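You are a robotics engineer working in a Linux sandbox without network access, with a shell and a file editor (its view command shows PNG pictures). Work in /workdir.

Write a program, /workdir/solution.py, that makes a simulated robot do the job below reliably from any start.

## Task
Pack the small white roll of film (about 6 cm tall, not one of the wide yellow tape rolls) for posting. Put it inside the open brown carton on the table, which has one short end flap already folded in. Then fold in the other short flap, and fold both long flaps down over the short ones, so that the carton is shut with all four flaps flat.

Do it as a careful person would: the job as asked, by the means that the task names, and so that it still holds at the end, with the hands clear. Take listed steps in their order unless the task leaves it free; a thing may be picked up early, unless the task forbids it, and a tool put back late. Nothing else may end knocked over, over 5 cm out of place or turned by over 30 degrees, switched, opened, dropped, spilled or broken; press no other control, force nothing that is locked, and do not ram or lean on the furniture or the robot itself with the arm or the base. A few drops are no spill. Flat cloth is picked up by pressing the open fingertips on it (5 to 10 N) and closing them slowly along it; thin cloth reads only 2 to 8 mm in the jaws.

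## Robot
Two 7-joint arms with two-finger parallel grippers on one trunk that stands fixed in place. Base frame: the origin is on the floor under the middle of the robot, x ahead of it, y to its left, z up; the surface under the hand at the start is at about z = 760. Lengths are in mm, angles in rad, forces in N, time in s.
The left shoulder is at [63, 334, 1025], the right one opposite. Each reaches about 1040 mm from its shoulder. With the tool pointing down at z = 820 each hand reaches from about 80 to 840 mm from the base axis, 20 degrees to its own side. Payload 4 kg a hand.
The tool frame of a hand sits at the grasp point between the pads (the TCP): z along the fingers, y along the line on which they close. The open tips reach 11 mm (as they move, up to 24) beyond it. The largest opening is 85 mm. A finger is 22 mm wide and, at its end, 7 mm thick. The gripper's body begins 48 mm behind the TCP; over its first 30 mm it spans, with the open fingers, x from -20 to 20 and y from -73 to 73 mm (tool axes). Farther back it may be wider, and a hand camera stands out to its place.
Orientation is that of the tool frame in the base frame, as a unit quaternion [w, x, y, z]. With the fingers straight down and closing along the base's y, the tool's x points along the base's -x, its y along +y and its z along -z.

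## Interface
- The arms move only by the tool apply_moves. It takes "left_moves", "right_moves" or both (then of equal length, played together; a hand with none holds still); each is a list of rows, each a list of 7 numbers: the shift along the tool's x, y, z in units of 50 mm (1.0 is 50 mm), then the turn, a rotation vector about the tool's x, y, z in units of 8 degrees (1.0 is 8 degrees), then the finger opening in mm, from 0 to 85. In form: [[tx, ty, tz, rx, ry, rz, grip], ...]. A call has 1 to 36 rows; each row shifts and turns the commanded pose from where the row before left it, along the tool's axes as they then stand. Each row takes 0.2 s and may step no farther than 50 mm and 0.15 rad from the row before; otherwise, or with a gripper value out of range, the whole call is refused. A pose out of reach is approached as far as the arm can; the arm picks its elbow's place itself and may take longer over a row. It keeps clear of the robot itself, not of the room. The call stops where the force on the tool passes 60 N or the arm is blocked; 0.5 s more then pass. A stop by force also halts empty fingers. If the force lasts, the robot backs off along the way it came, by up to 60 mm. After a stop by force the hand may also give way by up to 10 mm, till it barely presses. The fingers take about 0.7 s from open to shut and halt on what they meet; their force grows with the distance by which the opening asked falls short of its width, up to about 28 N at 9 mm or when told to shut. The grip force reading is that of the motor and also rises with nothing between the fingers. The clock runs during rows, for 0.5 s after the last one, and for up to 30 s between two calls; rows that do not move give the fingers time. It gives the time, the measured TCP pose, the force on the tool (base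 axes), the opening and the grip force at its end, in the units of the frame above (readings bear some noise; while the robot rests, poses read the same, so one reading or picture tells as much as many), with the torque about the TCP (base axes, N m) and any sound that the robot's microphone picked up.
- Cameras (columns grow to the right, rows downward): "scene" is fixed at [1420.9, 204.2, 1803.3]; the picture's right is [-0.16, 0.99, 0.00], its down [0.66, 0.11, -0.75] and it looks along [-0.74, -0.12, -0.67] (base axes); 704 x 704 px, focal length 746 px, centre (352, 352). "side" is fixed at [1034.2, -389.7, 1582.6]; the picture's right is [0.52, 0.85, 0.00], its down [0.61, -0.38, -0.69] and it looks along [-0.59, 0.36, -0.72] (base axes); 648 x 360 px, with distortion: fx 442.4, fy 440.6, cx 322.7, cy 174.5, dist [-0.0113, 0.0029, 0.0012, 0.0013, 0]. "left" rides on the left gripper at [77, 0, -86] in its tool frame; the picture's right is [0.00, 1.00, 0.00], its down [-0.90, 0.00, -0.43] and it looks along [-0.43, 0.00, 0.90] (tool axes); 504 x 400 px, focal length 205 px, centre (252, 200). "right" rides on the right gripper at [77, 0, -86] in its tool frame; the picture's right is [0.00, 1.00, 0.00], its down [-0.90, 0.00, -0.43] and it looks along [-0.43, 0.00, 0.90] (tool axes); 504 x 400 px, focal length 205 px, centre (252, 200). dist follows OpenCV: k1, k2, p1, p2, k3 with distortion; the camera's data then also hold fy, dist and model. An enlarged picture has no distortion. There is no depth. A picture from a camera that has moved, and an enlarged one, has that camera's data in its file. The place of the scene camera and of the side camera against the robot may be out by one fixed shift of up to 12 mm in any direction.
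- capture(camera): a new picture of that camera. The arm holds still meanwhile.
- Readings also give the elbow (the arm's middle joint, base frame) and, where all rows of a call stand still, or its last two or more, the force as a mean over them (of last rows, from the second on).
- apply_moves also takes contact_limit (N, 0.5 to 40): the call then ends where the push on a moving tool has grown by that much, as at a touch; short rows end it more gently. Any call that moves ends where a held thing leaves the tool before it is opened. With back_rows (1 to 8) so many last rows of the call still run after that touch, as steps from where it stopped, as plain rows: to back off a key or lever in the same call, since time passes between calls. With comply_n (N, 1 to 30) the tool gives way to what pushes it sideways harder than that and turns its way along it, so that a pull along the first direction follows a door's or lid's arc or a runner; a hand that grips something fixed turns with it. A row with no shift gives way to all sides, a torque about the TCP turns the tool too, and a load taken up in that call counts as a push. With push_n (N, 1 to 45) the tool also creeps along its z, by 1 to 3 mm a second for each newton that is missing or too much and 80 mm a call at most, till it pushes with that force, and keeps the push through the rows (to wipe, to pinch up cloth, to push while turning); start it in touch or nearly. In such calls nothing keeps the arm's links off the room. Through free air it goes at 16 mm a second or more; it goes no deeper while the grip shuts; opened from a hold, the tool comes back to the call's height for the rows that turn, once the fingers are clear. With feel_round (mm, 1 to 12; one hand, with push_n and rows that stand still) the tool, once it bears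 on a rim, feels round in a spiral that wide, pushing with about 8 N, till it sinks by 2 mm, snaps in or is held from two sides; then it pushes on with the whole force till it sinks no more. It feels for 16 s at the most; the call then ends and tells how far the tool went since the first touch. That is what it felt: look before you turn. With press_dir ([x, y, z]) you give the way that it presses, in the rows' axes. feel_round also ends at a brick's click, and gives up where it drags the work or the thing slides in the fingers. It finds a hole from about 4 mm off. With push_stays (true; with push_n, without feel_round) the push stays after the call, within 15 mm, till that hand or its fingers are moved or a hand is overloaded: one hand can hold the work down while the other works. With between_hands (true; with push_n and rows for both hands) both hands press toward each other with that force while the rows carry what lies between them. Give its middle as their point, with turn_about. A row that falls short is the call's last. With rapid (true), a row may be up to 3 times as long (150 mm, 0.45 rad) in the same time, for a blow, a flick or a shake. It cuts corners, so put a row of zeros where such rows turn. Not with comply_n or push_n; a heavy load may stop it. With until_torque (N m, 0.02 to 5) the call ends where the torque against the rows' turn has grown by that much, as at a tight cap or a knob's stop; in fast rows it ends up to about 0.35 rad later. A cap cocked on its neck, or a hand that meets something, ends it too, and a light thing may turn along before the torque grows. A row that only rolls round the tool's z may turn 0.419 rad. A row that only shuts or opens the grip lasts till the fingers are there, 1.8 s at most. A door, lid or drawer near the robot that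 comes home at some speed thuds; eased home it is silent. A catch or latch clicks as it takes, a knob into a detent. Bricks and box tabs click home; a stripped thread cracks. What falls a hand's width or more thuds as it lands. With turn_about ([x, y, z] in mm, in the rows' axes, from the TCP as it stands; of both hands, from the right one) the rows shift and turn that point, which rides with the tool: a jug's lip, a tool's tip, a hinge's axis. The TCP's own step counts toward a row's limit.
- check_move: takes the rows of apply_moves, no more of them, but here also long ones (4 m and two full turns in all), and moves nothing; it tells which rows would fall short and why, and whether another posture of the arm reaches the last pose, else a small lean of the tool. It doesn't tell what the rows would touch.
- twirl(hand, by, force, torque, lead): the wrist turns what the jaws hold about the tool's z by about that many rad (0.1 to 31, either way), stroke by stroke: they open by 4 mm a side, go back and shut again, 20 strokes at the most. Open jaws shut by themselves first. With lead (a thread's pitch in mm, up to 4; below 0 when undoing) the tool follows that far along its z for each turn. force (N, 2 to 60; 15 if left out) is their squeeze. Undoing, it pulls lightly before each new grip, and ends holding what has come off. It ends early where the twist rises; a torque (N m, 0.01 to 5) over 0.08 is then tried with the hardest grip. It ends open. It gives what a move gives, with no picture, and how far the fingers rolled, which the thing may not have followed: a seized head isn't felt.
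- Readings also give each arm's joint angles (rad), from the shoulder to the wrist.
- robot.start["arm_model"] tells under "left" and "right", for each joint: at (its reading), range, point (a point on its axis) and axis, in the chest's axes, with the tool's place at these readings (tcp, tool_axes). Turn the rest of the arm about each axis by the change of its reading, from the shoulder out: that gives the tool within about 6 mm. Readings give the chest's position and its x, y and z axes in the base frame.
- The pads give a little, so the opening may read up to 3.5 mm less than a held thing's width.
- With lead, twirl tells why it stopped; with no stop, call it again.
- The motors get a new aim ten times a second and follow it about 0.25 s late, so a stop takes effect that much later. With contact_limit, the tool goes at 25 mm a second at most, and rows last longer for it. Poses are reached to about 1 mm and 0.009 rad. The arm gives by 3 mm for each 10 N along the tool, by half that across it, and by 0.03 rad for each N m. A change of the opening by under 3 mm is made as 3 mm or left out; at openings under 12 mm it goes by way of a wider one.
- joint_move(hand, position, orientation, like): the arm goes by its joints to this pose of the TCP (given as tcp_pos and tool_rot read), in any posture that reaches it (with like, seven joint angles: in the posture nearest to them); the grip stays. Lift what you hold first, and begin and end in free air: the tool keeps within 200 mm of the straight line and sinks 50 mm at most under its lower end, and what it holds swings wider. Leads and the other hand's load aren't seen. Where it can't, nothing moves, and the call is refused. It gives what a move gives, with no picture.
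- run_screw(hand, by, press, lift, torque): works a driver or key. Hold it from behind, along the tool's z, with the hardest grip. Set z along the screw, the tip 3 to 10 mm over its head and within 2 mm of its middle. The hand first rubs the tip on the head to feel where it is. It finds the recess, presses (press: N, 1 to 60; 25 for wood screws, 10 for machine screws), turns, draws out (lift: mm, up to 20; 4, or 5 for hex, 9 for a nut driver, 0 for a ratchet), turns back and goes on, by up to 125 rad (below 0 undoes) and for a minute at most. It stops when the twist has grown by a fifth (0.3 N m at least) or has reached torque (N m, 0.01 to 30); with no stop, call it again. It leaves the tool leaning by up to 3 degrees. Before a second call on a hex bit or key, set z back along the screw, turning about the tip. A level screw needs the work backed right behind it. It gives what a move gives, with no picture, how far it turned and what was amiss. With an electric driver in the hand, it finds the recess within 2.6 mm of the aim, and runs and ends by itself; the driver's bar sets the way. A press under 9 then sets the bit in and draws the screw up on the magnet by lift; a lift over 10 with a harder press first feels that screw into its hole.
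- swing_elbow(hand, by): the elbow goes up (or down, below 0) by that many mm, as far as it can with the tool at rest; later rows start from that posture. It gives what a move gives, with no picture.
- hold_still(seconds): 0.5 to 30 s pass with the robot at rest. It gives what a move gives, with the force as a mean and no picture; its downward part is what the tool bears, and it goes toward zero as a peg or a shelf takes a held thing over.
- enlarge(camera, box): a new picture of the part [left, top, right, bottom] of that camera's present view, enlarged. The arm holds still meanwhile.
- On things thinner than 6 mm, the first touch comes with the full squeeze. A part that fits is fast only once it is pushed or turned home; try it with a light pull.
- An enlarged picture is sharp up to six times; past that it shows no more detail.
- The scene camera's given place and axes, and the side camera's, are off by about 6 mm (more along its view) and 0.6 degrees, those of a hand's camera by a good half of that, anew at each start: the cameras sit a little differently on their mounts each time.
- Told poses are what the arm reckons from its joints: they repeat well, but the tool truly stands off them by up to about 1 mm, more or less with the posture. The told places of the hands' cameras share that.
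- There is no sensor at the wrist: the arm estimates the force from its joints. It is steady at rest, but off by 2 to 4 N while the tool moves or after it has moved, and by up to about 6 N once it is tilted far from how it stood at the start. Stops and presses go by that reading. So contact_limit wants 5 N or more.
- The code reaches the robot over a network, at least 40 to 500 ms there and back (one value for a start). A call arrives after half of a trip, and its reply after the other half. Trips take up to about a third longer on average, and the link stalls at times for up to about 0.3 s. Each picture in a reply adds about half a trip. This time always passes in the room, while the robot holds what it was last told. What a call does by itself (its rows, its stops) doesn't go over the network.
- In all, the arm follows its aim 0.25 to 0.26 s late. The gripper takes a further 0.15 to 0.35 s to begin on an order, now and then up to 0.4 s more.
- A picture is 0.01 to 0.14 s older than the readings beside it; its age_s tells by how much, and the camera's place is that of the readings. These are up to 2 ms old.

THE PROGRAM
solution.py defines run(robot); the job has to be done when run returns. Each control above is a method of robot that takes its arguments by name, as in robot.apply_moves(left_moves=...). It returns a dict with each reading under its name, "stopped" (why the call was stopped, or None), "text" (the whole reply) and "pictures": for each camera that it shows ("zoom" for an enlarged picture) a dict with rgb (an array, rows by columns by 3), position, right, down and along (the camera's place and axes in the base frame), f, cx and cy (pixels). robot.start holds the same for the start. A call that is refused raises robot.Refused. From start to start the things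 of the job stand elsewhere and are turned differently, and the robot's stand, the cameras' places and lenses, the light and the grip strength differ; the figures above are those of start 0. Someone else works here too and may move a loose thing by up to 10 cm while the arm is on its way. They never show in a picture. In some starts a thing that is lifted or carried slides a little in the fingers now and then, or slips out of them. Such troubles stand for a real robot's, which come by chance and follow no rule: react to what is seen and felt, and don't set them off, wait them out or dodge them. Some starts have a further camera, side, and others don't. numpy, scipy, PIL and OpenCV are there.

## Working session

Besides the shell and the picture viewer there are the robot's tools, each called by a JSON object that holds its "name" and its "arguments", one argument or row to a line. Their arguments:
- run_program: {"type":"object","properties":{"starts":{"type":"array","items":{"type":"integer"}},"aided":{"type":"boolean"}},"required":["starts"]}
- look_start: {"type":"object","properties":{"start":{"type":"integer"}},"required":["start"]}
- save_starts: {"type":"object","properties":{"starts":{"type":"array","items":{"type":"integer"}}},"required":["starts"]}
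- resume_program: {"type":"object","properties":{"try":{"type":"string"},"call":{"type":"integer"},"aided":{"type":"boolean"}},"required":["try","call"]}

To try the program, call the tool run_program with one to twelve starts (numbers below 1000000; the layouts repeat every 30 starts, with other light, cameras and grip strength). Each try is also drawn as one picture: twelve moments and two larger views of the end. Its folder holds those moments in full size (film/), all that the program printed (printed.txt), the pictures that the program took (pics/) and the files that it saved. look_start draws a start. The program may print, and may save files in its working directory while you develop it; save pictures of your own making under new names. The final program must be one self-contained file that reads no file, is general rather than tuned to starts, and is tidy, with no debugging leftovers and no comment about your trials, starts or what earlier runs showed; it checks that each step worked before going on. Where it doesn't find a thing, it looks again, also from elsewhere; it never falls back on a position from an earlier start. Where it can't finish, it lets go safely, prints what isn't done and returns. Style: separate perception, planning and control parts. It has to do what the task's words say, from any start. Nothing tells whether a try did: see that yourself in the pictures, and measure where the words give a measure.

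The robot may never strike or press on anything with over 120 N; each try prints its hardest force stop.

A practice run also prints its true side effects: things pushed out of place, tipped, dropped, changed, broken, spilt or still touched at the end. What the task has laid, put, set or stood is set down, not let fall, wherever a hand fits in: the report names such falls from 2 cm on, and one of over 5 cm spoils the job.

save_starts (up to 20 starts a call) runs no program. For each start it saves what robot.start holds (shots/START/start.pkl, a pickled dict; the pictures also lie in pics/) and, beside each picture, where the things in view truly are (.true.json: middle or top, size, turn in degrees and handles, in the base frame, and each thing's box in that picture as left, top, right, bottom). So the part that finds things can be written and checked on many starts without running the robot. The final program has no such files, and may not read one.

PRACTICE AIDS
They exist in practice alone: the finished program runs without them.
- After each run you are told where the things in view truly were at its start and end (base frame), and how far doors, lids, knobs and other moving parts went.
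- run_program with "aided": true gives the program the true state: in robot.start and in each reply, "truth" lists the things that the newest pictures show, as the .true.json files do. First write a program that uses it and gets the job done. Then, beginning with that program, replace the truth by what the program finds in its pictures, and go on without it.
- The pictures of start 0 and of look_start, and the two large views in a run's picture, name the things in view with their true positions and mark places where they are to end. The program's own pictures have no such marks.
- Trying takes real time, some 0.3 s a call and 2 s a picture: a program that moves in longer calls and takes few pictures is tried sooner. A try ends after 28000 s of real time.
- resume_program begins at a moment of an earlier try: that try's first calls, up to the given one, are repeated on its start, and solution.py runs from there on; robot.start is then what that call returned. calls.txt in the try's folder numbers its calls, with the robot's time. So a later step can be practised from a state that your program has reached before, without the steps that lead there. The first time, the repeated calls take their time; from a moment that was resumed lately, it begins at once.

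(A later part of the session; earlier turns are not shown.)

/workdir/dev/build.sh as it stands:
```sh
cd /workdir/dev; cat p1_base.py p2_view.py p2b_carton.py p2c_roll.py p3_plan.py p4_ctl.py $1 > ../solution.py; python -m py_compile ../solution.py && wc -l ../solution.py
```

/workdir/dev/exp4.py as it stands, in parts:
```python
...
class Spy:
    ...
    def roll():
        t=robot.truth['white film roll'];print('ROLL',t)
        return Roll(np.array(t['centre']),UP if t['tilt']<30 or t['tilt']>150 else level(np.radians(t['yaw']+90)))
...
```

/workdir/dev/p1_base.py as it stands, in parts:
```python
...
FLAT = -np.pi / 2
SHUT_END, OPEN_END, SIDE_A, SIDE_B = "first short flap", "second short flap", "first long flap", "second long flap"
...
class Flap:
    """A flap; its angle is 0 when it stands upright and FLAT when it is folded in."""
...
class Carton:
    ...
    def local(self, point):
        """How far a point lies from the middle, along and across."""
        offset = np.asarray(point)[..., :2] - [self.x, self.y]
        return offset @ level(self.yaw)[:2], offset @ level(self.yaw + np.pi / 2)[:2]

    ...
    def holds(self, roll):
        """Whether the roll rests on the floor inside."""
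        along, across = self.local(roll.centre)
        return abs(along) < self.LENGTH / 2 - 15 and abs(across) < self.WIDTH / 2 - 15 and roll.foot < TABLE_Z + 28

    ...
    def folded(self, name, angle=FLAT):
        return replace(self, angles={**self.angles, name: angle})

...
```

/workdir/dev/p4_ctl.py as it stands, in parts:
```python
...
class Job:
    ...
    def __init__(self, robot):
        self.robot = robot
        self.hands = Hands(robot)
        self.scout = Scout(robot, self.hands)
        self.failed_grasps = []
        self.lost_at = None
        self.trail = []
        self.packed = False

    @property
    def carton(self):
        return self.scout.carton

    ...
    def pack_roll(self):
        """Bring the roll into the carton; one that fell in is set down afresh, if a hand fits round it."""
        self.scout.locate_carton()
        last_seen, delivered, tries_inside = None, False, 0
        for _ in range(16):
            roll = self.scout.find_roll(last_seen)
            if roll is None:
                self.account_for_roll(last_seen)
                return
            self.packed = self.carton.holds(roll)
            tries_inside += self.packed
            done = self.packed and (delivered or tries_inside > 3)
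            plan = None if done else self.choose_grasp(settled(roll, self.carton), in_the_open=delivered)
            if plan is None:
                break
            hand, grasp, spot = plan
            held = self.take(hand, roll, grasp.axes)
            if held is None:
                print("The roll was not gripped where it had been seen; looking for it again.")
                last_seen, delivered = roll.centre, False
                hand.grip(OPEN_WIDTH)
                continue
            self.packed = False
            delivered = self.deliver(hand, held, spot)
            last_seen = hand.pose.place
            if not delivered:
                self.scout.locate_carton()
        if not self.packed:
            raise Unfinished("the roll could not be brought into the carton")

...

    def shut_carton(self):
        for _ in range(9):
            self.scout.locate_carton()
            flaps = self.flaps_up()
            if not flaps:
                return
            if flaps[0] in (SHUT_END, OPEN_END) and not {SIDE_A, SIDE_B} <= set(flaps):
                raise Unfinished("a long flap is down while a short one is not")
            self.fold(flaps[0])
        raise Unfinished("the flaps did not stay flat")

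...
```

```bash
cd /workdir/dev; cat p1_base.py p3_plan.py
```

```text
"""Pack the roll of film into the carton and fold the carton shut.

The hand that reaches the roll takes it; if that hand is not the one that works on the carton,
the roll is passed on by way of a bare spot on the table. The flaps are pushed over with the
shut fingertips, along the arc about their creases.

Lengths are in mm, angles in rad, all in the robot's base frame unless said otherwise.
"""
from dataclasses import dataclass, field, replace
from functools import cached_property
from itertools import chain, product

import cv2
import numpy as np
from scipy import ndimage, optimize
from scipy.spatial.transform import Rotation

UP = np.array([0.0, 0.0, 1.0])
TABLE_Z = 760.0
NEAREST_X = 200.0           # nothing of the job lies nearer to the robot
HANDS = ("left", "right")


class Unfinished(Exception):
    """A step could not be done."""


# ======================================================================================
# Models: the carton, the roll, the hand and the arm
# ======================================================================================

def level(angle):
    """The level unit vector with this bearing."""
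    return np.array([np.cos(angle), np.sin(angle), 0.0])


def bearing(vector):
    return float(np.arctan2(vector[1], vector[0]))


def at_height(point, z):
    return np.array([point[0], point[1], z], float)


def apart(a, b):
    """The level distance between two points."""
    return float(np.hypot(a[0] - b[0], a[1] - b[1]))


def unit(vectors):
    return vectors / np.maximum(np.linalg.norm(vectors, axis=-1, keepdims=True), 1e-6)


def turn(axis, angle):
    return Rotation.from_rotvec(np.asarray(axis, float) * angle).as_matrix()


FLAT = -np.pi / 2
SHUT_END, OPEN_END, SIDE_A, SIDE_B = "first short flap", "second short flap", "first long flap", "second long flap"


@dataclass(frozen=True)
class Flap:
    """A flap; its angle is 0 when it stands upright and FLAT when it is folded in."""
    hinge: np.ndarray
    outward: np.ndarray
    width: float
    angle: float
    LENGTH = 121.0

    def span(self, angle):
        """The direction from the crease to the free edge."""
        return self.outward * np.sin(angle) + UP * np.cos(angle)

    def face(self, angle):
        """The normal of the outer face."""
        return self.outward * np.cos(angle) - UP * np.sin(angle)

    def corners(self):
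        half = np.cross(UP, self.outward) * self.width / 2
        edge = self.hinge + self.span(self.angle) * self.LENGTH
        return np.array([self.hinge - half, self.hinge + half, edge + half, edge - half])


@dataclass(frozen=True)
class Carton:
    """The carton; its yaw points to the end whose flap is folded in from the start."""
    x: float
    y: float
    yaw: float
    angles: dict = field(default_factory=lambda: {SHUT_END: FLAT, OPEN_END: 0.1, SIDE_A: 0.1, SIDE_B: 0.1})
    LENGTH, WIDTH, HEIGHT, BOARD, FLOOR = 308.0, 248.0, 72.0, 4.0, 6.0
    TOP = TABLE_Z + HEIGHT

    def point(self, along=0.0, across=0.0, z=TABLE_Z):
        return np.array([self.x, self.y, z]) + level(self.yaw) * along + level(self.yaw + np.pi / 2) * across

    def local(self, point):
        """How far a point lies from the middle, along and across."""
        offset = np.asarray(point)[..., :2] - [self.x, self.y]
        return offset @ level(self.yaw)[:2], offset @ level(self.yaw + np.pi / 2)[:2]

    def distance(self, point):
        """The level distance of points from the carton's footprint."""
        along, across = self.local(point)
        return np.hypot(np.maximum(abs(along) - self.LENGTH / 2, 0), np.maximum(abs(across) - self.WIDTH / 2, 0))

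    def shift_from(self, other):
        """How far the corner that differs most lies from that of another carton."""
        return float(np.linalg.norm(self.panels()[0] - other.panels()[0], axis=1).max())

    def holds(self, roll):
        """Whether the roll rests on the floor inside."""
        along, across = self.local(roll.centre)
        return abs(along) < self.LENGTH / 2 - 15 and abs(across) < self.WIDTH / 2 - 15 and roll.foot < TABLE_Z + 28

    def opens_under(self, point):
        """Whether what falls from a point lands inside."""
        along, across = self.local(point)
        return 25 < self.LENGTH / 2 + along < self.LENGTH - Flap.LENGTH - 10 and abs(across) < self.WIDTH / 2 - 25

    def is_flat(self, name):
        return self.angles[name] < FLAT + 0.1

    def flap(self, name):
        quarter = (SHUT_END, SIDE_A, OPEN_END, SIDE_B).index(name)
        outward = level(self.yaw + quarter * np.pi / 2)
        if name in (OPEN_END, SHUT_END):
            depth, width, z = self.LENGTH, self.WIDTH - 2 * self.BOARD, self.HEIGHT
        else:
            depth, width, z = self.WIDTH, self.LENGTH, self.HEIGHT + self.BOARD + 1
        hinge = self.point(z=TABLE_Z + z) + outward * (depth - self.BOARD) / 2
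        return Flap(hinge, outward, width, self.angles[name])

    def folded(self, name, angle=FLAT):
        return replace(self, angles={**self.angles, name: angle})

    def panels(self, without=None):
        """The corners of the floor, the walls and the flaps."""
        foot = np.array([self.point(a * self.LENGTH / 2, b * self.WIDTH / 2)
                         for a, b in ((1, 1), (-1, 1), (-1, -1), (1, -1))])
        rim = foot + UP * (self.HEIGHT + self.BOARD)
        walls = [np.array([foot[i - 1], foot[i], rim[i], rim[i - 1]]) for i in range(4)]
        return [foot] + walls + [self.flap(name).corners() for name in self.angles if name != without]

    def surface(self, without=None):
        """Points that cover the walls and the flaps."""
        points = []
        for a, b, _, d in self.panels(without)[1:]:
            s, t = (np.linspace(0, 1, int(np.linalg.norm(side) / 14) + 2) for side in (b - a, d - a))
            points.append((a + s[:, None, None] * (b - a) + t[None, :, None] * (d - a)).reshape(-1, 3))
        return np.vstack(points)


@dataclass(frozen=True)
class Roll:
    """The roll of film: its middle, and its axis (UP while it stands)."""
    centre: np.ndarray
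    axis: np.ndarray
    RADIUS, BORE, HEIGHT = 28.7, 12.0, 62.0

    @property
    def stands(self):
        return self.axis[2] > 0.7

    @property
    def foot(self):
        """The height of what it rests on."""
        return self.centre[2] - (self.HEIGHT / 2 if self.stands else self.RADIUS)


@dataclass(frozen=True)
class Pose:
    """A pose of the tool; the columns of `axes` are its x, y and z."""
    place: np.ndarray
    axes: np.ndarray

    @property
    def lean(self):
        """How far the fingers are from pointing straight down."""
        return float(np.arccos(np.clip(-self.axes[2, 2], -1, 1)))

    def shifted(self, shift):
        return Pose(self.place + shift, self.axes)

    def at_height(self, z):
        return Pose(at_height(self.place, z), self.axes)


def pointing_down(heading, lean=0.0, towards=0.0):
    """Tool axes with the camera's side towards `heading` and the fingers leaning `towards`."""
    x = level(heading)
    return turn(level(towards - np.pi / 2), lean) @ np.column_stack([x, np.cross(-UP, x), -UP])


OPEN_WIDTH = 85.0
CAMERA = np.array([77.0, 0.0, -86.0])       # the hand's camera in the tool frame
SHUT_TIP = np.array([11.0, 7.0, 24.0])      # half the size of the shut fingertips, and their reach


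def finger_reach(opening):
    """How far the fingertips reach beyond the TCP."""
    return SHUT_TIP[2] - 13 * (opening / OPEN_WIDTH) ** 2


def finger_blocks(pose, opening):
    """The corners of the parts of the gripper that stand in its own camera's view."""
    gap, reach = opening / 2, finger_reach(opening)
    spans = [((gap - 1, gap + 9), (-60, reach)), ((gap - 6, gap + 40), (-70, reach - 44)), ((0, 95), (-78, -49))]
    return [pose.place + np.array([[x, side * y, z] for x in (-12, 13) for y in ys for z in zs]) @ pose.axes.T
            for ys, zs in spans for side in (-1, 1)]


def hand_boxes(opening):
    """Boxes about the fingertips, their links, the body, the camera and the wrist (tool frame)."""
    tips, links, reach = opening / 2 + 9, opening / 2 + 31, finger_reach(opening)
    return np.array([[[-11, -tips, reach - 38], [11, tips, reach]],
                     [[-20, -links, -48], [20, links, reach - 38]],
                     [[-20, -max(links, 62), -78], [20, max(links, 62), -48]],
                     [[-40, -68, -145], [40, 68, -78]],
                     [[30, -25, -125], [104, 25, -62]],
                     [[-48, -48, -340], [85, 48, -145]]], float)


def clearance(pose, opening, points):
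    """How near the hand comes to any of the points."""
    local = (points - pose.place) @ pose.axes
    boxes = hand_boxes(opening)
    outside = np.maximum(np.maximum(boxes[:, None, 0] - local, local - boxes[:, None, 1]), 0)
    return float(np.sqrt((outside ** 2).sum(axis=2).min(initial=1e6)))


class ArmModel:
    """An arm with its elbow kept up, for which the joint angles follow in closed form."""

    def __init__(self, model, chest):
        frame, origin, points, axes = np.eye(3), np.zeros(3), [], []
        for axis, point, angle in zip(np.array(model["axis"]), np.array(model["point"]), model["at"]):
            points.append(frame @ point + origin)
            axes.append(frame @ axis)
            undo = turn(axis / np.linalg.norm(axis), -angle)
            frame, origin = frame @ undo, origin + frame @ (point - undo @ point)
        self.signs = np.sign([axis[1] + axis[2] for axis in axes])
        self.shoulder = np.array(chest) + at_height(points[0], points[1][2])
        self.upper, self.fore = points[3][2] - points[1][2], points[5][2] - points[3][2]
        self.hand = (frame @ model["tcp"] + origin)[2] - points[5][2]
        self.zero_axes = frame @ np.array(model["tool_axes"]).T
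        self.limits = np.array(model["range"])

    def towards(self, point):
        return bearing(point - self.shoulder)

    def joints(self, pose):
        """The joint angles for a pose; the arm is stretched towards one that is out of reach."""
        reach = pose.place - self.hand * pose.axes[:, 2] - self.shoulder
        a, b = self.upper, self.fore
        c = np.clip(np.linalg.norm(reach), a - b + 1e-3, a + b - 1e-3)
        elbow = np.pi - np.arccos((a * a + b * b - c * c) / (2 * a * b))
        pitch = np.arctan2(np.hypot(*reach[:2]), reach[2]) - np.arccos((a * a + c * c - b * b) / (2 * a * c))
        forearm = turn(UP, bearing(reach)) @ turn([0, 1, 0], pitch + elbow)
        m = forearm.T @ pose.axes @ self.zero_axes.T
        wrist = [np.arctan2(m[1, 2], m[0, 2]), np.arccos(np.clip(m[2, 2], -1, 1)), np.arctan2(m[2, 1], -m[2, 0])]
        return self.signs * np.array([bearing(reach), pitch, 0.0, elbow, *wrist])

    def slack(self, pose):
        """How far the joints stay from their limits and from a straight elbow or wrist; below 0 is too near."""
        q = self.joints(pose)
        room = np.minimum(q - self.limits[:, 0], self.limits[:, 1] - q) - [0.3, 0.2, 0, 0.08, 1.4, 0.06, 0.3]
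        return float(min(room.min(), q[3] - 0.42, q[5] - 0.3))

    def reaches(self, poses):
        return all(self.slack(pose) > 0 for pose in poses)


# ======================================================================================
# Planning: grasps, places to set the roll down, strokes that fold the flaps, viewpoints
# ======================================================================================

TRAVEL_Z = 1080.0           # the hands travel this high, well over the standing flaps
ENTRY_Z = 1040.0            # from this high the roll goes down into the carton, with the flaps in the camera's view
CARRY_LIFT = 110.0          # the roll is carried at least this far up, over the other things on the table
GRIP_DEPTH = 16.0           # the TCP lies this far under the roll's top
GRIP_WIDTH, RELEASE_WIDTH = 40.0, 76.0
PRESS_RADIUS = 91.0         # a flap is pressed home this far from its crease
LEANS = np.radians([0, 8, 16, 24, 32, 40, 48, 56])


def grasp_pose(roll, axes):
    rise = Roll.HEIGHT / 2 - GRIP_DEPTH if roll.stands else 3.0
    return Pose(roll.centre + UP * rise, axes)


def heights(pose, top, count=4):
    return [pose.at_height(z) for z in np.linspace(pose.place[2], top, count)]


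def spare_depth(roll, axes):
    """How far short of its grasp the hand may stop with the fingertips still on the roll's full width."""
    return 18.0 if roll.stands or abs(axes[:, 1] @ roll.axis) > 0.7 else 8.0


def grasp_options(roll, outward):
    """Tool axes that fit the roll, each with a cost that grows the more it leans and turns."""
    for lean in (*LEANS, *-LEANS[1:4]):
        cost = lean if lean >= 0 else 0.7 - lean
        if roll.stands:
            for offset in np.radians(np.arange(-150, 151, 15)):
                yield cost + 0.35 * abs(offset), pointing_down(outward + offset, lean, outward + offset)
            continue
        for quarter, skew in product(range(4), (0.0, 0.22, -0.22)):
            heading = bearing(roll.axis) + quarter * np.pi / 2 + skew
            offset = np.arccos(np.cos(heading - outward))
            for cant in (0.0, 0.25, -0.25) if quarter % 2 == 0 else (0.0,):
                axes = turn(level(heading), cant) @ pointing_down(heading, lean, heading)
                yield cost + 0.35 * offset + 3 * abs(skew) + 1.5 * abs(cant), axes


def grasp_axes(roll, outward, failed):
    """Tool axes that fit the roll; the plainest, and those least like the `failed` grasps, first."""
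    ranked = []
    for cost, axes in grasp_options(roll, outward):
        alike = [other for other in failed if abs(axes[:, 1] @ other.axes[:, 1]) > 0.85]
        if all(axes[:, 2] @ other.axes[:, 2] < 0.975 for other in alike):
            ranked.append((cost + 0.6 * len(alike), axes))
    return [axes for _, axes in sorted(ranked, key=lambda option: option[0])]


def grasps(arm, roll, carton, failed=(), count=12):
    """Grasps that an arm can make on the roll; those that come close to the carton last."""
    obstacles = carton.surface()
    obstacles = obstacles[np.linalg.norm(obstacles - roll.centre, axis=1) < 400]
    roomy, tight = [], []
    for axes in grasp_axes(roll, arm.towards(roll.centre), failed):
        grasp = grasp_pose(roll, axes)
        way = heights(grasp, grasp.place[2] + 180, 6)
        if arm.reaches(way[::5]):
            room = min(clearance(pose, OPEN_WIDTH, obstacles) for pose in way)
            (roomy if room > 12 else tight).append((room, grasp))
        if len(roomy) == count:
            break
    tight.sort(key=lambda option: -option[0])
    return [grasp for room, grasp in roomy + tight if room > 0][:count]


def moved_grasp(grasp, roll, foot, by):
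    """Where the hand is once the roll rests on the point `foot`, turned about the upright `by`."""
    spin = turn(UP, by)
    return Pose(foot + spin @ (grasp.place - at_height(roll.centre, roll.foot)), spin @ grasp.axes)


def passes_over(way, obstacles):
    """Whether the hand and the roll in it keep clear of the obstacles along a level way."""
    tall = obstacles[obstacles[:, 2] > way[0].place[2] - 85, :2]
    return all(np.linalg.norm(tall - pose.place[:2], axis=1).min(initial=99) > 60
               and clearance(pose, RELEASE_WIDTH, obstacles) > 25 for pose in way)


def plan_carry(arm, start, goal, carton):
    """The poses through which the hand takes the roll to above a goal, as low as the carton allows, or None.

    As far as the arm reaches, the way bends away from the table's front edge.
    """
    obstacles = carton.surface()
    spin = Rotation.from_matrix(goal.axes @ start.axes.T).as_rotvec()
    axes = [turn(spin, share) @ start.axes for share in np.linspace(0, 1, 13)]
    straight = (start.place + 2 * goal.place) / 3
    bent = np.array([max(start.place[0], goal.place[0]), *straight[1:]])
    lowest = ENTRY_Z if carton.distance(goal.place) == 0 else max(start.place[2], goal.place[2]) + CARRY_LIFT
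    for z in (*np.arange(lowest, TRAVEL_Z, 10), TRAVEL_Z):
        for via in np.linspace(bent, straight, 4):
            places = (*np.linspace(start.place, via, 6, endpoint=False), *np.linspace(via, goal.place, 7))
            way = [Pose(at_height(place, z), turned) for place, turned in zip(places, axes)]
            if (z == TRAVEL_Z or passes_over(way, obstacles)) and arm.reaches(way[::3]):
                return way[::6]
    return None


def plan_into_carton(arm, grasp, roll, carton, least_room):
    """The roomiest pose in which the hand sets the roll on the carton's floor, or None."""
    obstacles = carton.surface()
    radius = Roll.RADIUS if roll.stands else np.hypot(Roll.RADIUS, Roll.HEIGHT / 2)
    walls = np.array([Carton.LENGTH, Carton.WIDTH]) / 2 - Carton.BOARD
    best, best_score = None, -np.inf
    for along in (-30, -55, -80):
        for across in (0, 25, -25, 50, -50):
            foot = carton.point(along, across, TABLE_Z + Carton.FLOOR)
            roll_room = min(walls[0] + along, walls[0] - Flap.LENGTH - along, walls[1] - abs(across)) - radius
            for offset in np.radians([0, 20, -20, 45, -45, 75, -75]):
                pose = moved_grasp(grasp, roll, foot, arm.towards(foot) + offset - bearing(grasp.axes[:, 0]))
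                way = heights(pose, TRAVEL_Z, 6)
                if min(roll_room, 40) - 3 * abs(offset) <= best_score or not arm.reaches(way):
                    continue
                room = min(roll_room, 40, *(clearance(p, RELEASE_WIDTH, obstacles) for p in way[:4]))
                if room >= least_room and room - 3 * abs(offset) > best_score:
                    best, best_score = pose, room - 3 * abs(offset)
    return best


def plan_packing(arm, roll, carton, failed=()):
    """A grasp with which an arm can take the roll and set it into the carton, or None."""
    tried = []
    for grasp in grasps(arm, roll, carton, failed):
        lean = round(grasp.lean, 2)
        if lean not in tried:
            tried.append(lean)
            goal = plan_into_carton(arm, grasp, roll, carton, least_room=20 if roll.stands else 13)
            if goal and plan_carry(arm, grasp, goal, carton):
                return grasp
    return None


def plan_onto_table(arm, grasp, roll, spot, carton, least_room=30.0):
    """The pose in which the hand sets the roll on a spot of the table, or None."""
    obstacles = carton.surface()
    for offset in np.radians([0, 25, -25, 50, -50]):
        pose = moved_grasp(grasp, roll, spot, arm.towards(spot) + offset - bearing(grasp.axes[:, 0]))
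        way = heights(pose, TRAVEL_Z)
        if arm.reaches(way) and min(clearance(p, OPEN_WIDTH, obstacles) for p in way) > least_room:
            return pose
    return None


def plan_relay(giver, taker, roll, spots, carton, failed=()):
    """A grasp, and the first of the spots from which the taker can pack the roll; else None for both."""
    options = grasps(giver, roll, carton, failed)
    for spot in spots:
        for grasp in options:
            goal = plan_onto_table(giver, grasp, roll, spot, carton)
            if goal and plan_carry(giver, grasp, goal, carton):
                there = Roll(spot + UP * (roll.centre[2] - roll.foot), goal.axes @ grasp.axes.T @ roll.axis)
                if plan_packing(taker, there, carton):
                    return grasp, spot
                break
    return None, None


def fingertip_on(flap, angle, axes, radius):
    """The pose in which the shut fingertips touch the flap's outer face when it stands at `angle`."""
    face = flap.face(angle)
    offset = Carton.BOARD / 2 + abs(face @ axes[:, :2]) @ SHUT_TIP[:2]
    return Pose(flap.hinge + flap.span(angle) * radius + face * offset - axes[:, 2] * SHUT_TIP[2], axes)


def plan_fold(arm, carton, name):
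    """The poses along which the fingertips push a flap from behind it to just short of flat, or None."""
    flap = carton.flap(name)
    others, everything = carton.surface(without=name), carton.surface()
    outward = arm.towards(flap.hinge)
    best, best_score = None, -np.inf
    for lean in LEANS:
        for offset in np.radians([0, 25, -25, 50, -50, 75, -75]):
            axes = pointing_down(outward + offset, lean, outward)
            for lead in (35, 50, 65, 80):
                cost = 20 * lean + 4 * abs(offset) + lead / 20
                if 25 - cost <= best_score:
                    continue
                arc = np.linspace([flap.angle, Flap.LENGTH - 17], [FLAT + 0.09, PRESS_RADIUS], 12)
                stroke = [fingertip_on(flap, angle, axes, radius) for angle, radius in arc]
                stroke.insert(0, stroke[0].shifted(flap.face(min(flap.angle, 0.0)) * lead))
                way_in, way_out = heights(stroke[0], TRAVEL_Z), heights(stroke[-1], TRAVEL_Z)
                if not arm.reaches(way_in + stroke[::2] + way_out):
                    continue
                room = min(25, *(clearance(pose, 0, everything) for pose in way_in),
                           *(clearance(pose, 0, others) for pose in stroke[:-1:2] + way_out[1:]))
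                if room > 6 and room - cost > best_score:
                    best, best_score = stroke, room - cost
    return best


def look_pose(arm, target, distance):
    """A pose from which the hand's camera looks at a point from above, as steeply as the arm can."""
    outward = arm.towards(target)
    for lean in np.radians([16, 24, 32, 40, 48, 8, 0, 56, 64]):
        for back in (0.0, 0.25, 0.5, 0.8):
            sight = UP * distance - level(outward) * distance * back
            axes = pointing_down(outward, lean, outward)
            pose = Pose(target + sight - axes @ CAMERA, axes)
            if back <= lean and arm.slack(pose) > 0:
                return pose
    return None


def second_look(arm, first, roll, carton):
    """A pose beside the first, from which the camera sees the roll from another side; if it lies, its end."""
    eye = first.place + first.axes @ CAMERA
    obstacles = carton.surface() - roll.centre
    best, best_merit = first, 0.0
    for angle, length in product(np.radians(np.arange(0, 360, 22.5)), (60, 110, 170)):
        sight = at_height(level(angle) * length, eye[2] - roll.centre[2])
        pose = first.shifted(roll.centre + sight - eye)
        x, y, z = -sight @ pose.axes
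        off_line = obstacles - np.outer(np.maximum(obstacles @ unit(sight), 0), unit(sight))
        merit = min(apart(pose.place, first.place), 130) + abs(sight @ roll.axis) * (not roll.stands)
        merit += 12 * min(np.linalg.norm(off_line[obstacles[:, 2] > 25], axis=1).min(initial=40), 40)
        if merit > best_merit and -0.58 < x / z < 0.16 and abs(y / z) < 0.7 and arm.slack(pose) > 0:
            best, best_merit = pose, merit
    return best


def rest_pose(arm):
    """A pose on the arm's own side, out of the other arm's and the cameras' way."""
    outward = np.sign(arm.shoulder[1]) * 0.9
    return Pose(at_height(arm.shoulder + level(outward) * 360, 1180), pointing_down(outward, 0.2, outward))
```

```bash
cd /workdir/dev; cat p2_view.py p2b_carton.py p2c_roll.py; for f in spy.py inject.py scen2.py scen3.py scen4.py show.sh; do echo "--- $f"; cat $f; done
```

```text
# ======================================================================================
# Perception: pictures
# ======================================================================================

def ramp(value, zero, one):
    """0 up to `zero`, rising evenly to 1 at `one`."""
    return np.clip((value - zero) / (one - zero), 0, 1)


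class View:
    """A picture with its camera, and the images derived from it; `blocks` are what hides the scene."""

    def __init__(self, picture, blocks=()):
        self.rgb = np.ascontiguousarray(picture["rgb"], dtype=np.uint8)
        self.height, self.width = self.rgb.shape[:2]
        self.place = np.array(picture["position"], float)
        self.axes = np.column_stack([picture["right"], picture["down"], picture["along"]])
        self.focal = np.array([picture["f"], picture.get("fy", picture["f"])], float)
        self.middle = np.array([picture["cx"], picture["cy"]], float) - 0.5
        self.distortion = picture.get("dist")
        self.free = 1 - self.cover(blocks)
        self._edges = {}

    def project(self, points):
        local = (np.asarray(points) - self.place) @ self.axes
        flat = np.clip(local[..., :2] / np.maximum(local[..., 2:], 1.0), -6, 6)
        if self.distortion is not None:
            k1, k2, p1, p2, k3 = self.distortion
            x, y = flat[..., 0], flat[..., 1]
            r2 = np.minimum(x * x + y * y, 1.5)
            gain = 1 + r2 * (k1 + r2 * (k2 + r2 * k3))
            flat = np.stack([x * gain + 2 * p1 * x * y + p2 * (r2 + 2 * x * x),
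                             y * gain + 2 * p2 * x * y + p1 * (r2 + 2 * y * y)], axis=-1)
        return flat * self.focal + self.middle

    def on_level(self, pixel, z):
        """The point at height z that shows at a pixel."""
        ray = self.axes @ [*((np.asarray(pixel) - self.middle) / self.focal), 1.0]
        return self.place + ray * (z - self.place[2]) / min(ray[2], -1e-3)

    def scale(self, point):
        """Pixels to the mm at a point."""
        return self.focal[0] / max((point - self.place) @ self.axes[:, 2], 40)

    def cover(self, shapes):
        """An image that is 1 where convex shapes show, each given by its corners."""
        image = np.zeros((self.height, self.width), np.float32)
        for corners in shapes:
            cv2.fillConvexPoly(image, cv2.convexHull(np.round(self.project(corners) * 16).astype(np.int32)), 1, shift=4)
        return image

    @cached_property
    def colour(self):
        """Brightness (1 is the picture's white), redness and yellowness (0 is its grey) as three images."""
        smooth = cv2.GaussianBlur(self.rgb.astype(np.float32), (0, 0), 0.6)
        light, logs = smooth.mean(axis=2), np.log(smooth + 4)
        hue = logs[..., :2] - logs[..., 1:]
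        grey = (abs(hue).max(axis=2) < 0.16) & (light > 100) & (light < 245)
        if grey.sum() > 500:
            hue = hue - np.median(hue[grey], axis=0)
        return np.float32([light / max(np.percentile(light, 97), 150), hue[..., 0], hue[..., 1]])

    @cached_property
    def brown(self):
        """Above 0 where a pixel has the colour of brown board, below where it has not, 0 where it can't be told."""
        light, red, yellow = self.colour
        yellowish = ramp(yellow, 0.08, 0.19) * ramp(yellow, 0.62, 0.46)
        reddish = ramp(red, 0.04, 0.12) * ramp(red - yellow, 0.14, 0.04)
        return (2 * yellowish * reddish - 1) * ramp(light, 0.05, 0.15) * self.free

    @cached_property
    def board(self):
        """The pixels of the largest brown patch."""
        patches, count = ndimage.label(self.brown > 0.3)
        return patches == 1 + np.bincount(patches.ravel(), minlength=count + 2)[1:].argmax()

    @cached_property
    def pale(self):
        """1 where a pixel is white or a light grey."""
        light, red, yellow = self.colour
        return ramp(np.hypot(red, yellow), 0.24, 0.13) * ramp(light, 0.2, 0.38)

    def edges(self, blur):
        """The edges as vectors of twice their normal's angle, 1 long on a clear edge; then `free`."""
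        blur = 2 ** (round(2 * np.log2(max(blur, 0.7))) / 2)
        if blur not in self._edges:
            light, red, yellow = self.colour
            doubled = 0
            for image in (np.log(light + 0.15), red * ramp(light, 0.1, 0.4), yellow * ramp(light, 0.1, 0.4)):
                dy, dx = np.gradient(cv2.GaussianBlur(image, (0, 0), blur) * np.hypot(blur, 0.9))
                doubled = doubled + (dx + 1j * dy) ** 2
            strength = np.sqrt(abs(doubled))
            peak = ndimage.maximum_filter(strength, 2 * round(1.5 * blur) + 1)
            doubled = doubled / (peak ** 2 + 0.01 ** 2) * self.free
            self._edges[blur] = np.dstack([doubled.real, doubled.imag, self.free]).astype(np.float32)
        return self._edges[blur]


def sample(image, pixels):
    """The values of an image at pixels given as rows by columns by 2; 0 outside it."""
    return cv2.remap(image, pixels.astype(np.float32), None, cv2.INTER_LINEAR)


def level_grid(middle, radius, step):
    """A level square of points about a middle, as rows by columns by 3."""
    offsets = np.arange(-radius, radius, step)
    return middle + np.stack(np.meshgrid(offsets, offsets, [0.0]), axis=-1)[:, :, 0]


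# ======================================================================================
# Perception: the carton, by fitting its outline to what is brown
# ======================================================================================

def carton_match(view, carton):
    """How well the carton's outline fits the brown patch: near 1 when it does, 0 or less when not."""
    return float(np.vdot(view.cover(carton.panels()), view.brown)) / max(np.count_nonzero(view.board), 1000)


def fit_carton_place(view, carton, reach=20.0):
    """The carton shifted and turned so as to fit a view; `reach` is about how far it may be off."""
    def moved(by):
        return replace(carton, x=carton.x + by[0], y=carton.y + by[1], yaw=carton.yaw + by[2] / 180)

    simplex = np.vstack([np.zeros(3), np.eye(3) * reach])
    result = optimize.minimize(lambda by: -carton_match(view, moved(by)), simplex[0], method="Nelder-Mead",
                               options={"initial_simplex": simplex, "xatol": 0.5, "fatol": 1e-3, "maxfev": 150})
    return moved(result.x)


def search_carton(view, angles):
    """The carton with these flap angles that fits a view best, wherever it stands; None if nothing is brown."""
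    if np.count_nonzero(view.board) < 1000:
        return None

    def middle(image):
        moments = cv2.moments(np.float32(image))
        return view.on_level(np.array([moments["m10"], moments["m01"]]) / max(moments["m00"], 1), Carton.TOP)

    target, guesses = middle(view.board), []
    for yaw in np.radians(np.arange(0, 360, 15)):
        guess = Carton(*target[:2], yaw, angles)
        shift = target - middle(view.cover(guess.panels()) * view.free)
        guesses.append(Carton(*(target + shift)[:2], yaw, angles))
    guesses.sort(key=lambda guess: -carton_match(view, guess))
    return max((fit_carton_place(view, guess) for guess in guesses[:5]), key=lambda fit: carton_match(view, fit))


def fit_flaps(carton, placed):
    """The carton with its flaps at the angles that fit best; `placed` pairs views with its place in each.

    A flap keeps its known angle unless another fits clearly better.
    """
    for name, known in carton.angles.items():
        def merit(angle):
            angles = carton.folded(name, angle).angles
            match = sum(carton_match(view, replace(place, angles=angles)) for view, place in placed)
            return match - min(0.1 * abs(angle - known), 0.03)

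        rough = max([known, *np.linspace(FLAT, 1.0, 18)], key=merit)
        carton = carton.folded(name, max(np.maximum(rough + np.linspace(-0.09, 0.09, 7), FLAT), key=merit))
    return carton


def measure_carton(carton, close_view, far_views):
    """The carton as a view from above shows it, starting from what was known of it; None if it does not fit.

    The far cameras help with the flaps alone, since their own places are known less well.
    """
    far = [(view, fit_carton_place(view, carton)) for view in far_views]
    far = [(view, place) for view, place in far if carton_match(view, place) > 0.7]
    fits = []
    for fit in (carton, fit_carton_place(close_view, carton, reach=40)):
        for _ in range(2):
            fit = fit_flaps(replace(fit, angles=carton.angles), [(close_view, fit)] + far)
            fit = fit_carton_place(close_view, fit, reach=6)
        changed = sum(abs(fit.angles[name] - angle) > 0.2 for name, angle in carton.angles.items())
        fits.append((carton_match(close_view, fit) - 0.02 * changed, fit))
    match, fit = max(fits, key=lambda option: option[0])
    return fit if match > 0.82 else None


def shows_elsewhere(view, carton):
    """Whether a view, which may show only a part of the carton, has it clearly in another place."""
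    now = fit_carton_place(view, carton, reach=40)
    borne_out = (view.cover(now.panels()) - view.cover(carton.panels())) * view.brown > 0.3
    gap = 2 * ndimage.distance_transform_edt(borne_out).max() / view.scale(carton.point(z=Carton.TOP + 60))
    return gap > 22 and now.shift_from(carton) > 18 and carton_match(view, now) > carton_match(view, carton) + 0.04


# ======================================================================================
# Perception: the roll, by its outline, bore, sheen and pale colour; bare table to set it on
# ======================================================================================

class RollSketches:
    """How many supposed rolls would show in a view, and how well the picture bears each of them out."""

    def __init__(self, view, centres, axes, slack):
        sight = view.place - centres
        rise = (sight * axes).sum(axis=1, keepdims=True)
        axes, rise = axes * np.where(rise < 0, -1, 1), abs(rise)
        across = sight - rise * axes + [1e-3, 2e-3, 0]
        self.view, self.centres = view, centres
        self.frame = np.stack([unit(across), np.cross(axes, unit(across)), axes], axis=1)
        self.graze = np.arccos(np.minimum(Roll.RADIUS / np.linalg.norm(across, axis=1, keepdims=True), 0.99))
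        self.end_on = (rise - Roll.HEIGHT / 2) / np.linalg.norm(sight, axis=1, keepdims=True)
        self.edges = view.edges(slack * view.scale(centres.mean(axis=0)))

    def pixels(self, radius, angle, height):
        """Pixels of points on the rolls; angle 0 faces the camera, and height 1 is the nearer end."""
        local = np.broadcast_arrays(radius * np.cos(angle), radius * np.sin(angle), height * Roll.HEIGHT / 2)
        return self.view.project(self.centres[:, None] + np.stack(local, axis=-1) @ self.frame)

    def light(self, radius, angle, height):
        return sample(self.view.colour[0], self.pixels(radius, angle, height))

    def edge_fit(self, loop, parts):
        """For each part of closed curves, how well the picture's edges run along it."""
        dx, dy = np.moveaxis(np.roll(loop, -1, axis=1) - np.roll(loop, 1, axis=1), 2, 0)
        length = np.sqrt(dx * dx + dy * dy + 1e-6)
        cosine, sine, free = np.moveaxis(sample(self.edges, loop), 2, 0)
        fit = (cosine * (dy * dy - dx * dx) - sine * 2 * dx * dy) / length
        shown = np.maximum(free, 0.5) * length
        return np.array([fit[:, part].sum(axis=1) / shown[:, part].sum(axis=1) for part in parts])

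    def outline(self):
        """The far rim, one flank, the near rim and the other flank as one closed curve."""
        arc, line = np.linspace(0, 1, 13), np.linspace(-1, 1, 6)[1:-1]
        near_rim = self.graze + arc * np.where(self.end_on > 0, 2 * (np.pi - self.graze), -2 * self.graze)
        angles = np.hstack([self.graze * (2 * arc - 1), self.graze + 0 * line, near_rim, 0 * line - self.graze])
        return self.pixels(Roll.RADIUS, angles, np.hstack([0 * arc - 1, line, 0 * arc + 1, -line]))

    def end_cue(self):
        """A dark round bore in an evenly lit end face."""
        ring = np.linspace(0, 2 * np.pi, 12, endpoint=False)[None]
        face, hole = self.light(20.0, ring, 1), self.light(8.0, ring, 1)
        darker = ramp((face - hole) / (face + 0.05), 0.1, 0.5).mean(axis=1)
        uneven = ramp(face.std(axis=1) / (face.mean(axis=1) + 0.05), 0.15, 0.4)
        return self.edge_fit(self.pixels(Roll.BORE, ring, 1), [slice(None)])[0] + darker - uneven

    def side_cue(self):
        """A bright line along the axis, and the same shading from end to end."""
        around = self.graze * np.linspace(-0.7, 0.7, 21)
        shade = np.log(0.1 + np.array([self.light(Roll.RADIUS, around, height) for height in (-0.65, 0.0, 0.65)]))
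        dark = ramp(np.median(shade[1], axis=1), np.log(0.6), np.log(0.4))
        shade -= shade.mean(axis=2, keepdims=True)
        sheen = np.median(shade[..., 3:-3] - np.maximum(shade[..., :-6], shade[..., 6:]), axis=0).max(axis=1)
        return ramp(sheen, 0, 0.08) - ramp(np.sqrt(shade.var(axis=0).mean(axis=1)), 0.03, 0.11) - dark

    def match(self):
        """About 0.7 for the roll itself, and under 0.5 for other things."""
        outline = self.outline()
        whole, *parts = self.edge_fit(outline, [slice(None), slice(0, 13), slice(13, 17), slice(17, 30), slice(30, 34)])
        inner = 0.8 * outline[:, ::2] + 0.2 * outline.mean(axis=1, keepdims=True)
        free = sample(self.view.free, inner)
        pale = (sample(self.view.pale, inner) * free).sum(axis=1) / np.maximum(free.sum(axis=1), 8)
        from_end = 0.4 * whole + 0.3 * self.end_cue()
        from_side = 0.65 * whole + 0.25 * np.min(parts, axis=0) + 0.15 * self.side_cue() + 0.05
        share = ramp(self.end_on[:, 0], 0.2, 0.55)
        return ramp(pale, 0.25, 0.7) * (share * from_end + (1 - share) * from_side)


def roll_match(views, centres, axes, slack):
    """How well supposed rolls fit some views, if they may be off by about `slack`."""
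    return np.mean([RollSketches(view, centres, axes, slack).match() for view in views], axis=0)


def fit_roll(views, roll, reach=5.0, keep_height=False):
    """How well the roll fits the views at best, and where it then is."""
    either = (0.0, -1.0, 1.0)
    lifts, spins = either[:1] if keep_height else either, either[:1] if roll.stands else either
    moves = np.array(list(product(either, either, lifts, spins)))
    for size in reach * 0.75 ** np.arange(10):
        centres = roll.centre + size * moves[:, :3] * [1, 1, 1.5]
        axes = Rotation.from_rotvec(moves[:, 3:] * UP * size / 35).apply(roll.axis)
        match = roll_match(views, centres, axes, max(size / 2, 1.2))
        roll = Roll(centres[match.argmax()], axes[match.argmax()])
    return float(match.max()), roll


def search_roll(view, around, radius, feet=(TABLE_Z,), count=4):
    """Fits of the roll within `radius` of a point, standing or lying at the heights `feet`; the best first."""
    stances = [(5.0, Roll.HEIGHT / 2, np.array([UP])),
               (6.5, Roll.RADIUS, np.array([level(angle) for angle in np.radians(np.arange(0, 180, 15))]))]
    guesses = []
    for foot, (step, rise, axes) in product(feet, stances):
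        grid = level_grid(at_height(around, foot + rise), radius, step)
        pixels, patch = view.project(grid), (2 * round(Roll.RADIUS / step) + 1,) * 2
        pale = cv2.blur(sample(view.pale * view.free, pixels), patch)
        busy = cv2.blur(np.linalg.norm(sample(view.edges(1.0), pixels)[..., :2], axis=2), patch)
        cells = np.argwhere((pale > 0.45) & (busy > 0.06) & (grid[..., 0] > NEAREST_X))
        best, best_axis = np.zeros(pale.shape), np.zeros(grid.shape)
        for first in range(0, len(cells), 3000):
            batch = tuple(cells[first:first + 3000].T)
            match = np.array([roll_match([view], grid[batch], np.tile(axis, (len(batch[0]), 1)), step / 2.8)
                              for axis in axes])
            best[batch], best_axis[batch] = match.max(axis=0), axes[match.argmax(axis=0)]
        peaks = map(tuple, np.argwhere((best == ndimage.maximum_filter(best, 5)) & (best > 0.15)))
        guesses += [Roll(grid[peak], best_axis[peak]) for peak in sorted(peaks, key=lambda peak: -best[peak])[:count]]
    return sorted((fit_roll([view], guess, reach=4, keep_height=True) for guess in guesses), key=lambda fit: -fit[0])


def support_under(roll, carton):
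    """The height of the table or of the part of the carton that the roll rests on; None if it is neither."""
    supports = (TABLE_Z + Carton.FLOOR, Carton.TOP + 2) if carton.distance(roll.centre) == 0 else (TABLE_Z + 1,)
    return next((z for z in supports if abs(roll.foot - z) < 14), None)


def settled(roll, carton):
    """The roll at the exact height of what it rests on, where that is known; never lower than the table."""
    foot = support_under(roll, carton) or max(roll.foot, TABLE_Z + 1)
    return Roll(roll.centre + UP * (foot - roll.foot), roll.axis)


def best_of_pair(views, guesses, carton):
    """The best fit of the roll to two views; a fit at an odd height counts for less."""
    fits = [fit_roll(views, guess, reach=6) for guess in guesses]
    fits = [(match - 0.08 * (support_under(roll, carton) is None), roll) for match, roll in fits]
    return max(fits, key=lambda fit: fit[0])


def track_roll(views, roll):
    """The roll in the last of some views, if it is still about where it was; else None.

    The earlier views help to place it, unless it has moved since.
    """
    match, now = fit_roll(views[-1:], roll)
    if match < 0.32:
        return None
    joint_match, joint = fit_roll(views, now, reach=3)
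    return joint if joint_match > match - 0.08 else now


def bare_spots(view, around, carton):
    """Spots of bare table near a point, with room for the roll and a hand; the roomiest first."""
    step = 5.0
    grid = level_grid(at_height(around, TABLE_Z), 330, step)
    pixels = view.project(grid)
    light = sample(view.colour[0], pixels)
    taken = 1 - sample(view.pale * view.free, pixels) * ramp(light, 0.45, 0.62)
    marked = ramp(ndimage.gaussian_gradient_magnitude(light, 0.8), 0.006, 0.02)

    def share(image, radius):
        disc = cv2.getStructuringElement(cv2.MORPH_ELLIPSE, (2 * round(radius / step) + 1,) * 2)
        return cv2.filter2D(np.float32(image), -1, np.float32(disc / disc.sum()), borderType=cv2.BORDER_REPLICATE)

    cost = 3 * share(taken, 80) + share(taken, 150) + share(marked, 40) + np.linalg.norm(grid - around, axis=2) / 2000
    usable = (share(taken, 45) < 0.2) & (carton.distance(grid) > 85)
    spots = []
    for spot in grid[usable][np.argsort(cost[usable])]:
        if len(spots) < 40 and all(apart(spot, other) > 28 for other in spots):
            spots.append(spot)
    return spots

--- spy.py

import pickle,builtins,time as _time
_log=open('log.txt','w')
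def log(*a): builtins.print(*a,file=_log,flush=True)
np.set_printoptions(precision=1,suppress=True,linewidth=200)
def _fmt(o):
    if isinstance(o,Roll): return f"Roll{o.centre}{'S' if o.stands else 'L%d'%np.degrees(bearing(o.axis))}"
    if isinstance(o,Carton): return f"Carton({o.x:.0f},{o.y:.0f},{np.degrees(o.yaw):.0f},{np.degrees(list(o.angles.values())).round()})"
    if isinstance(o,Pose): return f"Pose{o.place.round()}lean{np.degrees(np.arccos(-o.axes[2,2].clip(-1,1))):.0f}"
    if isinstance(o,Hand): return o.side
    if isinstance(o,(list,tuple)): return '['+', '.join(_fmt(x) for x in o[:4])+']'
    if isinstance(o,float): return f'{o:.2f}'
    return str(o)
_tag=['start']
def _wrap(owner,name):
    f=getattr(owner,name) if owner else globals()[name]
    def g(*a,**k):
        t=_time.process_time()
        if owner: _tag.append(name)
        try: r=f(*a,**k)
        finally:
            if owner: _tag.pop()
        log(f'{name} -> {_fmt(r)} ({_time.process_time()-t:.1f}s)');return r
    if owner: setattr(owner,name,g)
    else: globals()[name]=g
for _n in('measure_carton','search_roll','best_of_pair','track_roll','bare_spots','plan_fold'): _wrap(None,_n)
for _n in('carton_moved','inspect','find_roll','locate_carton'): _wrap(Scout,_n)
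for _n in('choose_grasp','close_in','take','deliver','set_down','fold','put_back'): _wrap(Job,_n)
class Spy:
    def __init__(s,r): s.r=r;s.start=r.start;s.Refused=r.Refused;s.truth={};s.n=0;s.w={};s.data=[];s.note(r.start,'start',{})
    def note(s,o,name,kw):
        now={t['name']:t for t in o.get('truth',[]) or []};s.truth.update(now)
        r=now.get('white film roll');s.w.update({h:o[h+'_width'] for h in HANDS if h+'_width' in o})
        if name in('apply_moves','joint_move'):
            h=kw.get('hand') or ('left' if 'left_moves' in kw else 'right')
            log('     ',s.n,name[:5],o['time_s'],h,o[h+'_tcp_pos'],'w',o[h+'_width'],o[h+'_finger_force'],'F',o[h+'_force'],(r['centre'],r['tilt']) if r else '',(o['stopped'] or '')[:70],[l[:80] for l in o['text'].split('\n') if not l.startswith(('left','right','chest','time','stopped'))] or '')
        for c,p in (o.get('pictures') or {}).items():
            if name=='capture': log('     ',s.n,'pic',c,len(s.data),(r['centre'],r['tilt'],r['yaw']) if r else '')
            s.data.append(dict(n=s.n,cam=kw.get('camera',c),pic={**p,'rgb':cv2.imencode('.png',p['rgb'])[1]},truth=dict(s.truth),fresh=list(now),tag=_tag[-1],width=s.w.get(c)))
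    def __getattr__(s,name):
        def f(**kw):
            s.n+=1;o=getattr(s.r,name)(**kw);s.note(o,name,kw);return o
        return f
_run=run
def run(robot):
    robot=Spy(robot)
    try: _run(robot)
    finally:
        with open('data.pkl','wb') as f: pickle.dump(robot.data,f)
--- inject.py

# dev only: let the roll go at a chosen moment
_carry=Job.carry
_inj={'done':0}
def carry(self,hand,poses):
    side,frac,tilt=SCEN(self)
    if not _inj['done'] and hand.side==side and len(poses)==3:
        _inj['done']=1
        k=int(frac>0.5);frac=2*frac-k
        if not _carry(self,hand,poses[:k+1]): return False
        a,b=poses[k:k+2]
        p=Pose(a.place+(b.place-a.place)*frac,b.axes if frac>0.5 else a.axes)
        hand.go(p)
        if tilt<0:
            print('BLOCK',side,p.place.round());return False
        if tilt:
            q=Pose(p.place,turn(level(hand.arm.towards(p.place)-np.pi/2),tilt)@p.axes);hand.go(q)
        hand.grip(85);hand.grip(GRIP_WIDTH)
        if tilt: hand.go(p)
        print('INJECT',side,tilt,p.place.round());log('INJECT',side,frac,tilt,p.place.round())
        return False
    return _carry(self,hand,poses)
Job.carry=carry
--- scen2.py
def SCEN(job):
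    k=int(job.robot.start['pictures']['scene']['rgb'].sum())
    r=np.random.default_rng(k)
    if r.random()<0.65: return 'left',r.uniform(0.1,1.0),0.75
    return 'right',r.uniform(0.0,0.35),0.75
--- scen3.py
def SCEN(job):
    k=int(job.robot.start['pictures']['scene']['rgb'].sum())
    r=np.random.default_rng(k)
    if r.random()<0.6: return 'left',r.uniform(0.1,1.0),-1
    return 'right',r.uniform(0.0,1.0),-1
--- scen4.py
def SCEN(job):
    k=int(job.robot.start['pictures']['scene']['rgb'].sum())
    r=np.random.default_rng(k)
    u=r.random()
    if abs(job.carton.x-407)<15 and abs(job.carton.y+222)<15: return 'left',0.9,0.75
    if abs(job.carton.x-516)<15 and abs(job.carton.y+255)<15: return 'right',0.0415,0.75
    return 'right',r.uniform(0.8,1.0),0.0
--- show.sh
for d in "$@"; do echo == $d; sed 's/^      /  /; s/apply //; s/ F \[[^]]*\]//' /workdir/runs/$d/log.txt | grep -E '^(INJ|inspect|choose|take|deliver|carton_moved -> T|put_back)|left the' | cut -c1-150; done
```

```bash
cd /workdir/dev; cp p4_ctl.py p4_ctl.v3; cp p3_plan.py p3_plan.v3; cp p1_base.py p1_base.v3
python - <<'E'
import re
def sub(f,a,b):
    s=open(f).read(); assert s.count(a)==1,(f,a,s.count(a)); open(f,'w').write(s.replace(a,b))
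sub('p1_base.py','''    def opens_under(self, point):''','''    def shelters(self, roll):
        """Whether the roll is inside, and under the folded flap or too near it to be lifted past it."""
        return self.holds(roll) and self.local(roll.centre)[0] > self.LENGTH / 2 - Flap.LENGTH - 50

    def opens_under(self, point):''')
sub('p3_plan.py','''    """Grasps that an arm can make on the roll; those that come close to the carton last."""
''','''    """Grasps that an arm can make on the roll; those that come close to the carton last, and none of them inside it."""
    if carton.shelters(roll):
        return []
''')
sub('p3_plan.py','''    tight.sort(key=lambda option: -option[0])
''','''    tight = [] if carton.holds(roll) else sorted(tight, key=lambda option: -option[0])
''')
sub('p4_ctl.py','''            self.packed = self.carton.holds(roll)
            tries_inside += self.packed
            done = self.packed and (delivered or tries_inside > 3)
''','''            self.packed = self.carton.holds(roll)
            done = self.packed and (delivered or self.reaches_inside >= 3)
''')
sub('p4_ctl.py','''            hand, grasp, spot = plan
''','''            hand, grasp, spot = plan
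            self.reaches_inside += self.packed
''')
sub('p4_ctl.py','''        last_seen, delivered, tries_inside = None, False, 0
''','''        last_seen, delivered = None, False
''')
sub('p4_ctl.py','''        self.packed = False

    @property''','''        self.packed = False
        self.reaches_inside = 0

    @property''')
sub('p4_ctl.py','''    def shut_carton(self):
        for _ in range(9):
''','''    def shut_carton(self):
        """Fold the flaps in their order.

        Taking the roll from inside may lift the first short flap by too little to see, so it is then pressed home too.
        """
        if self.reaches_inside:
            self.scout.carton = self.carton.folded(SHUT_END, FLAT + 0.25)
        for _ in range(9):
''')
E
sh build.sh "spy.py inject.py scen4.py"; awk 'length>120' p*.py
```

```text
1439 ../solution.py
```

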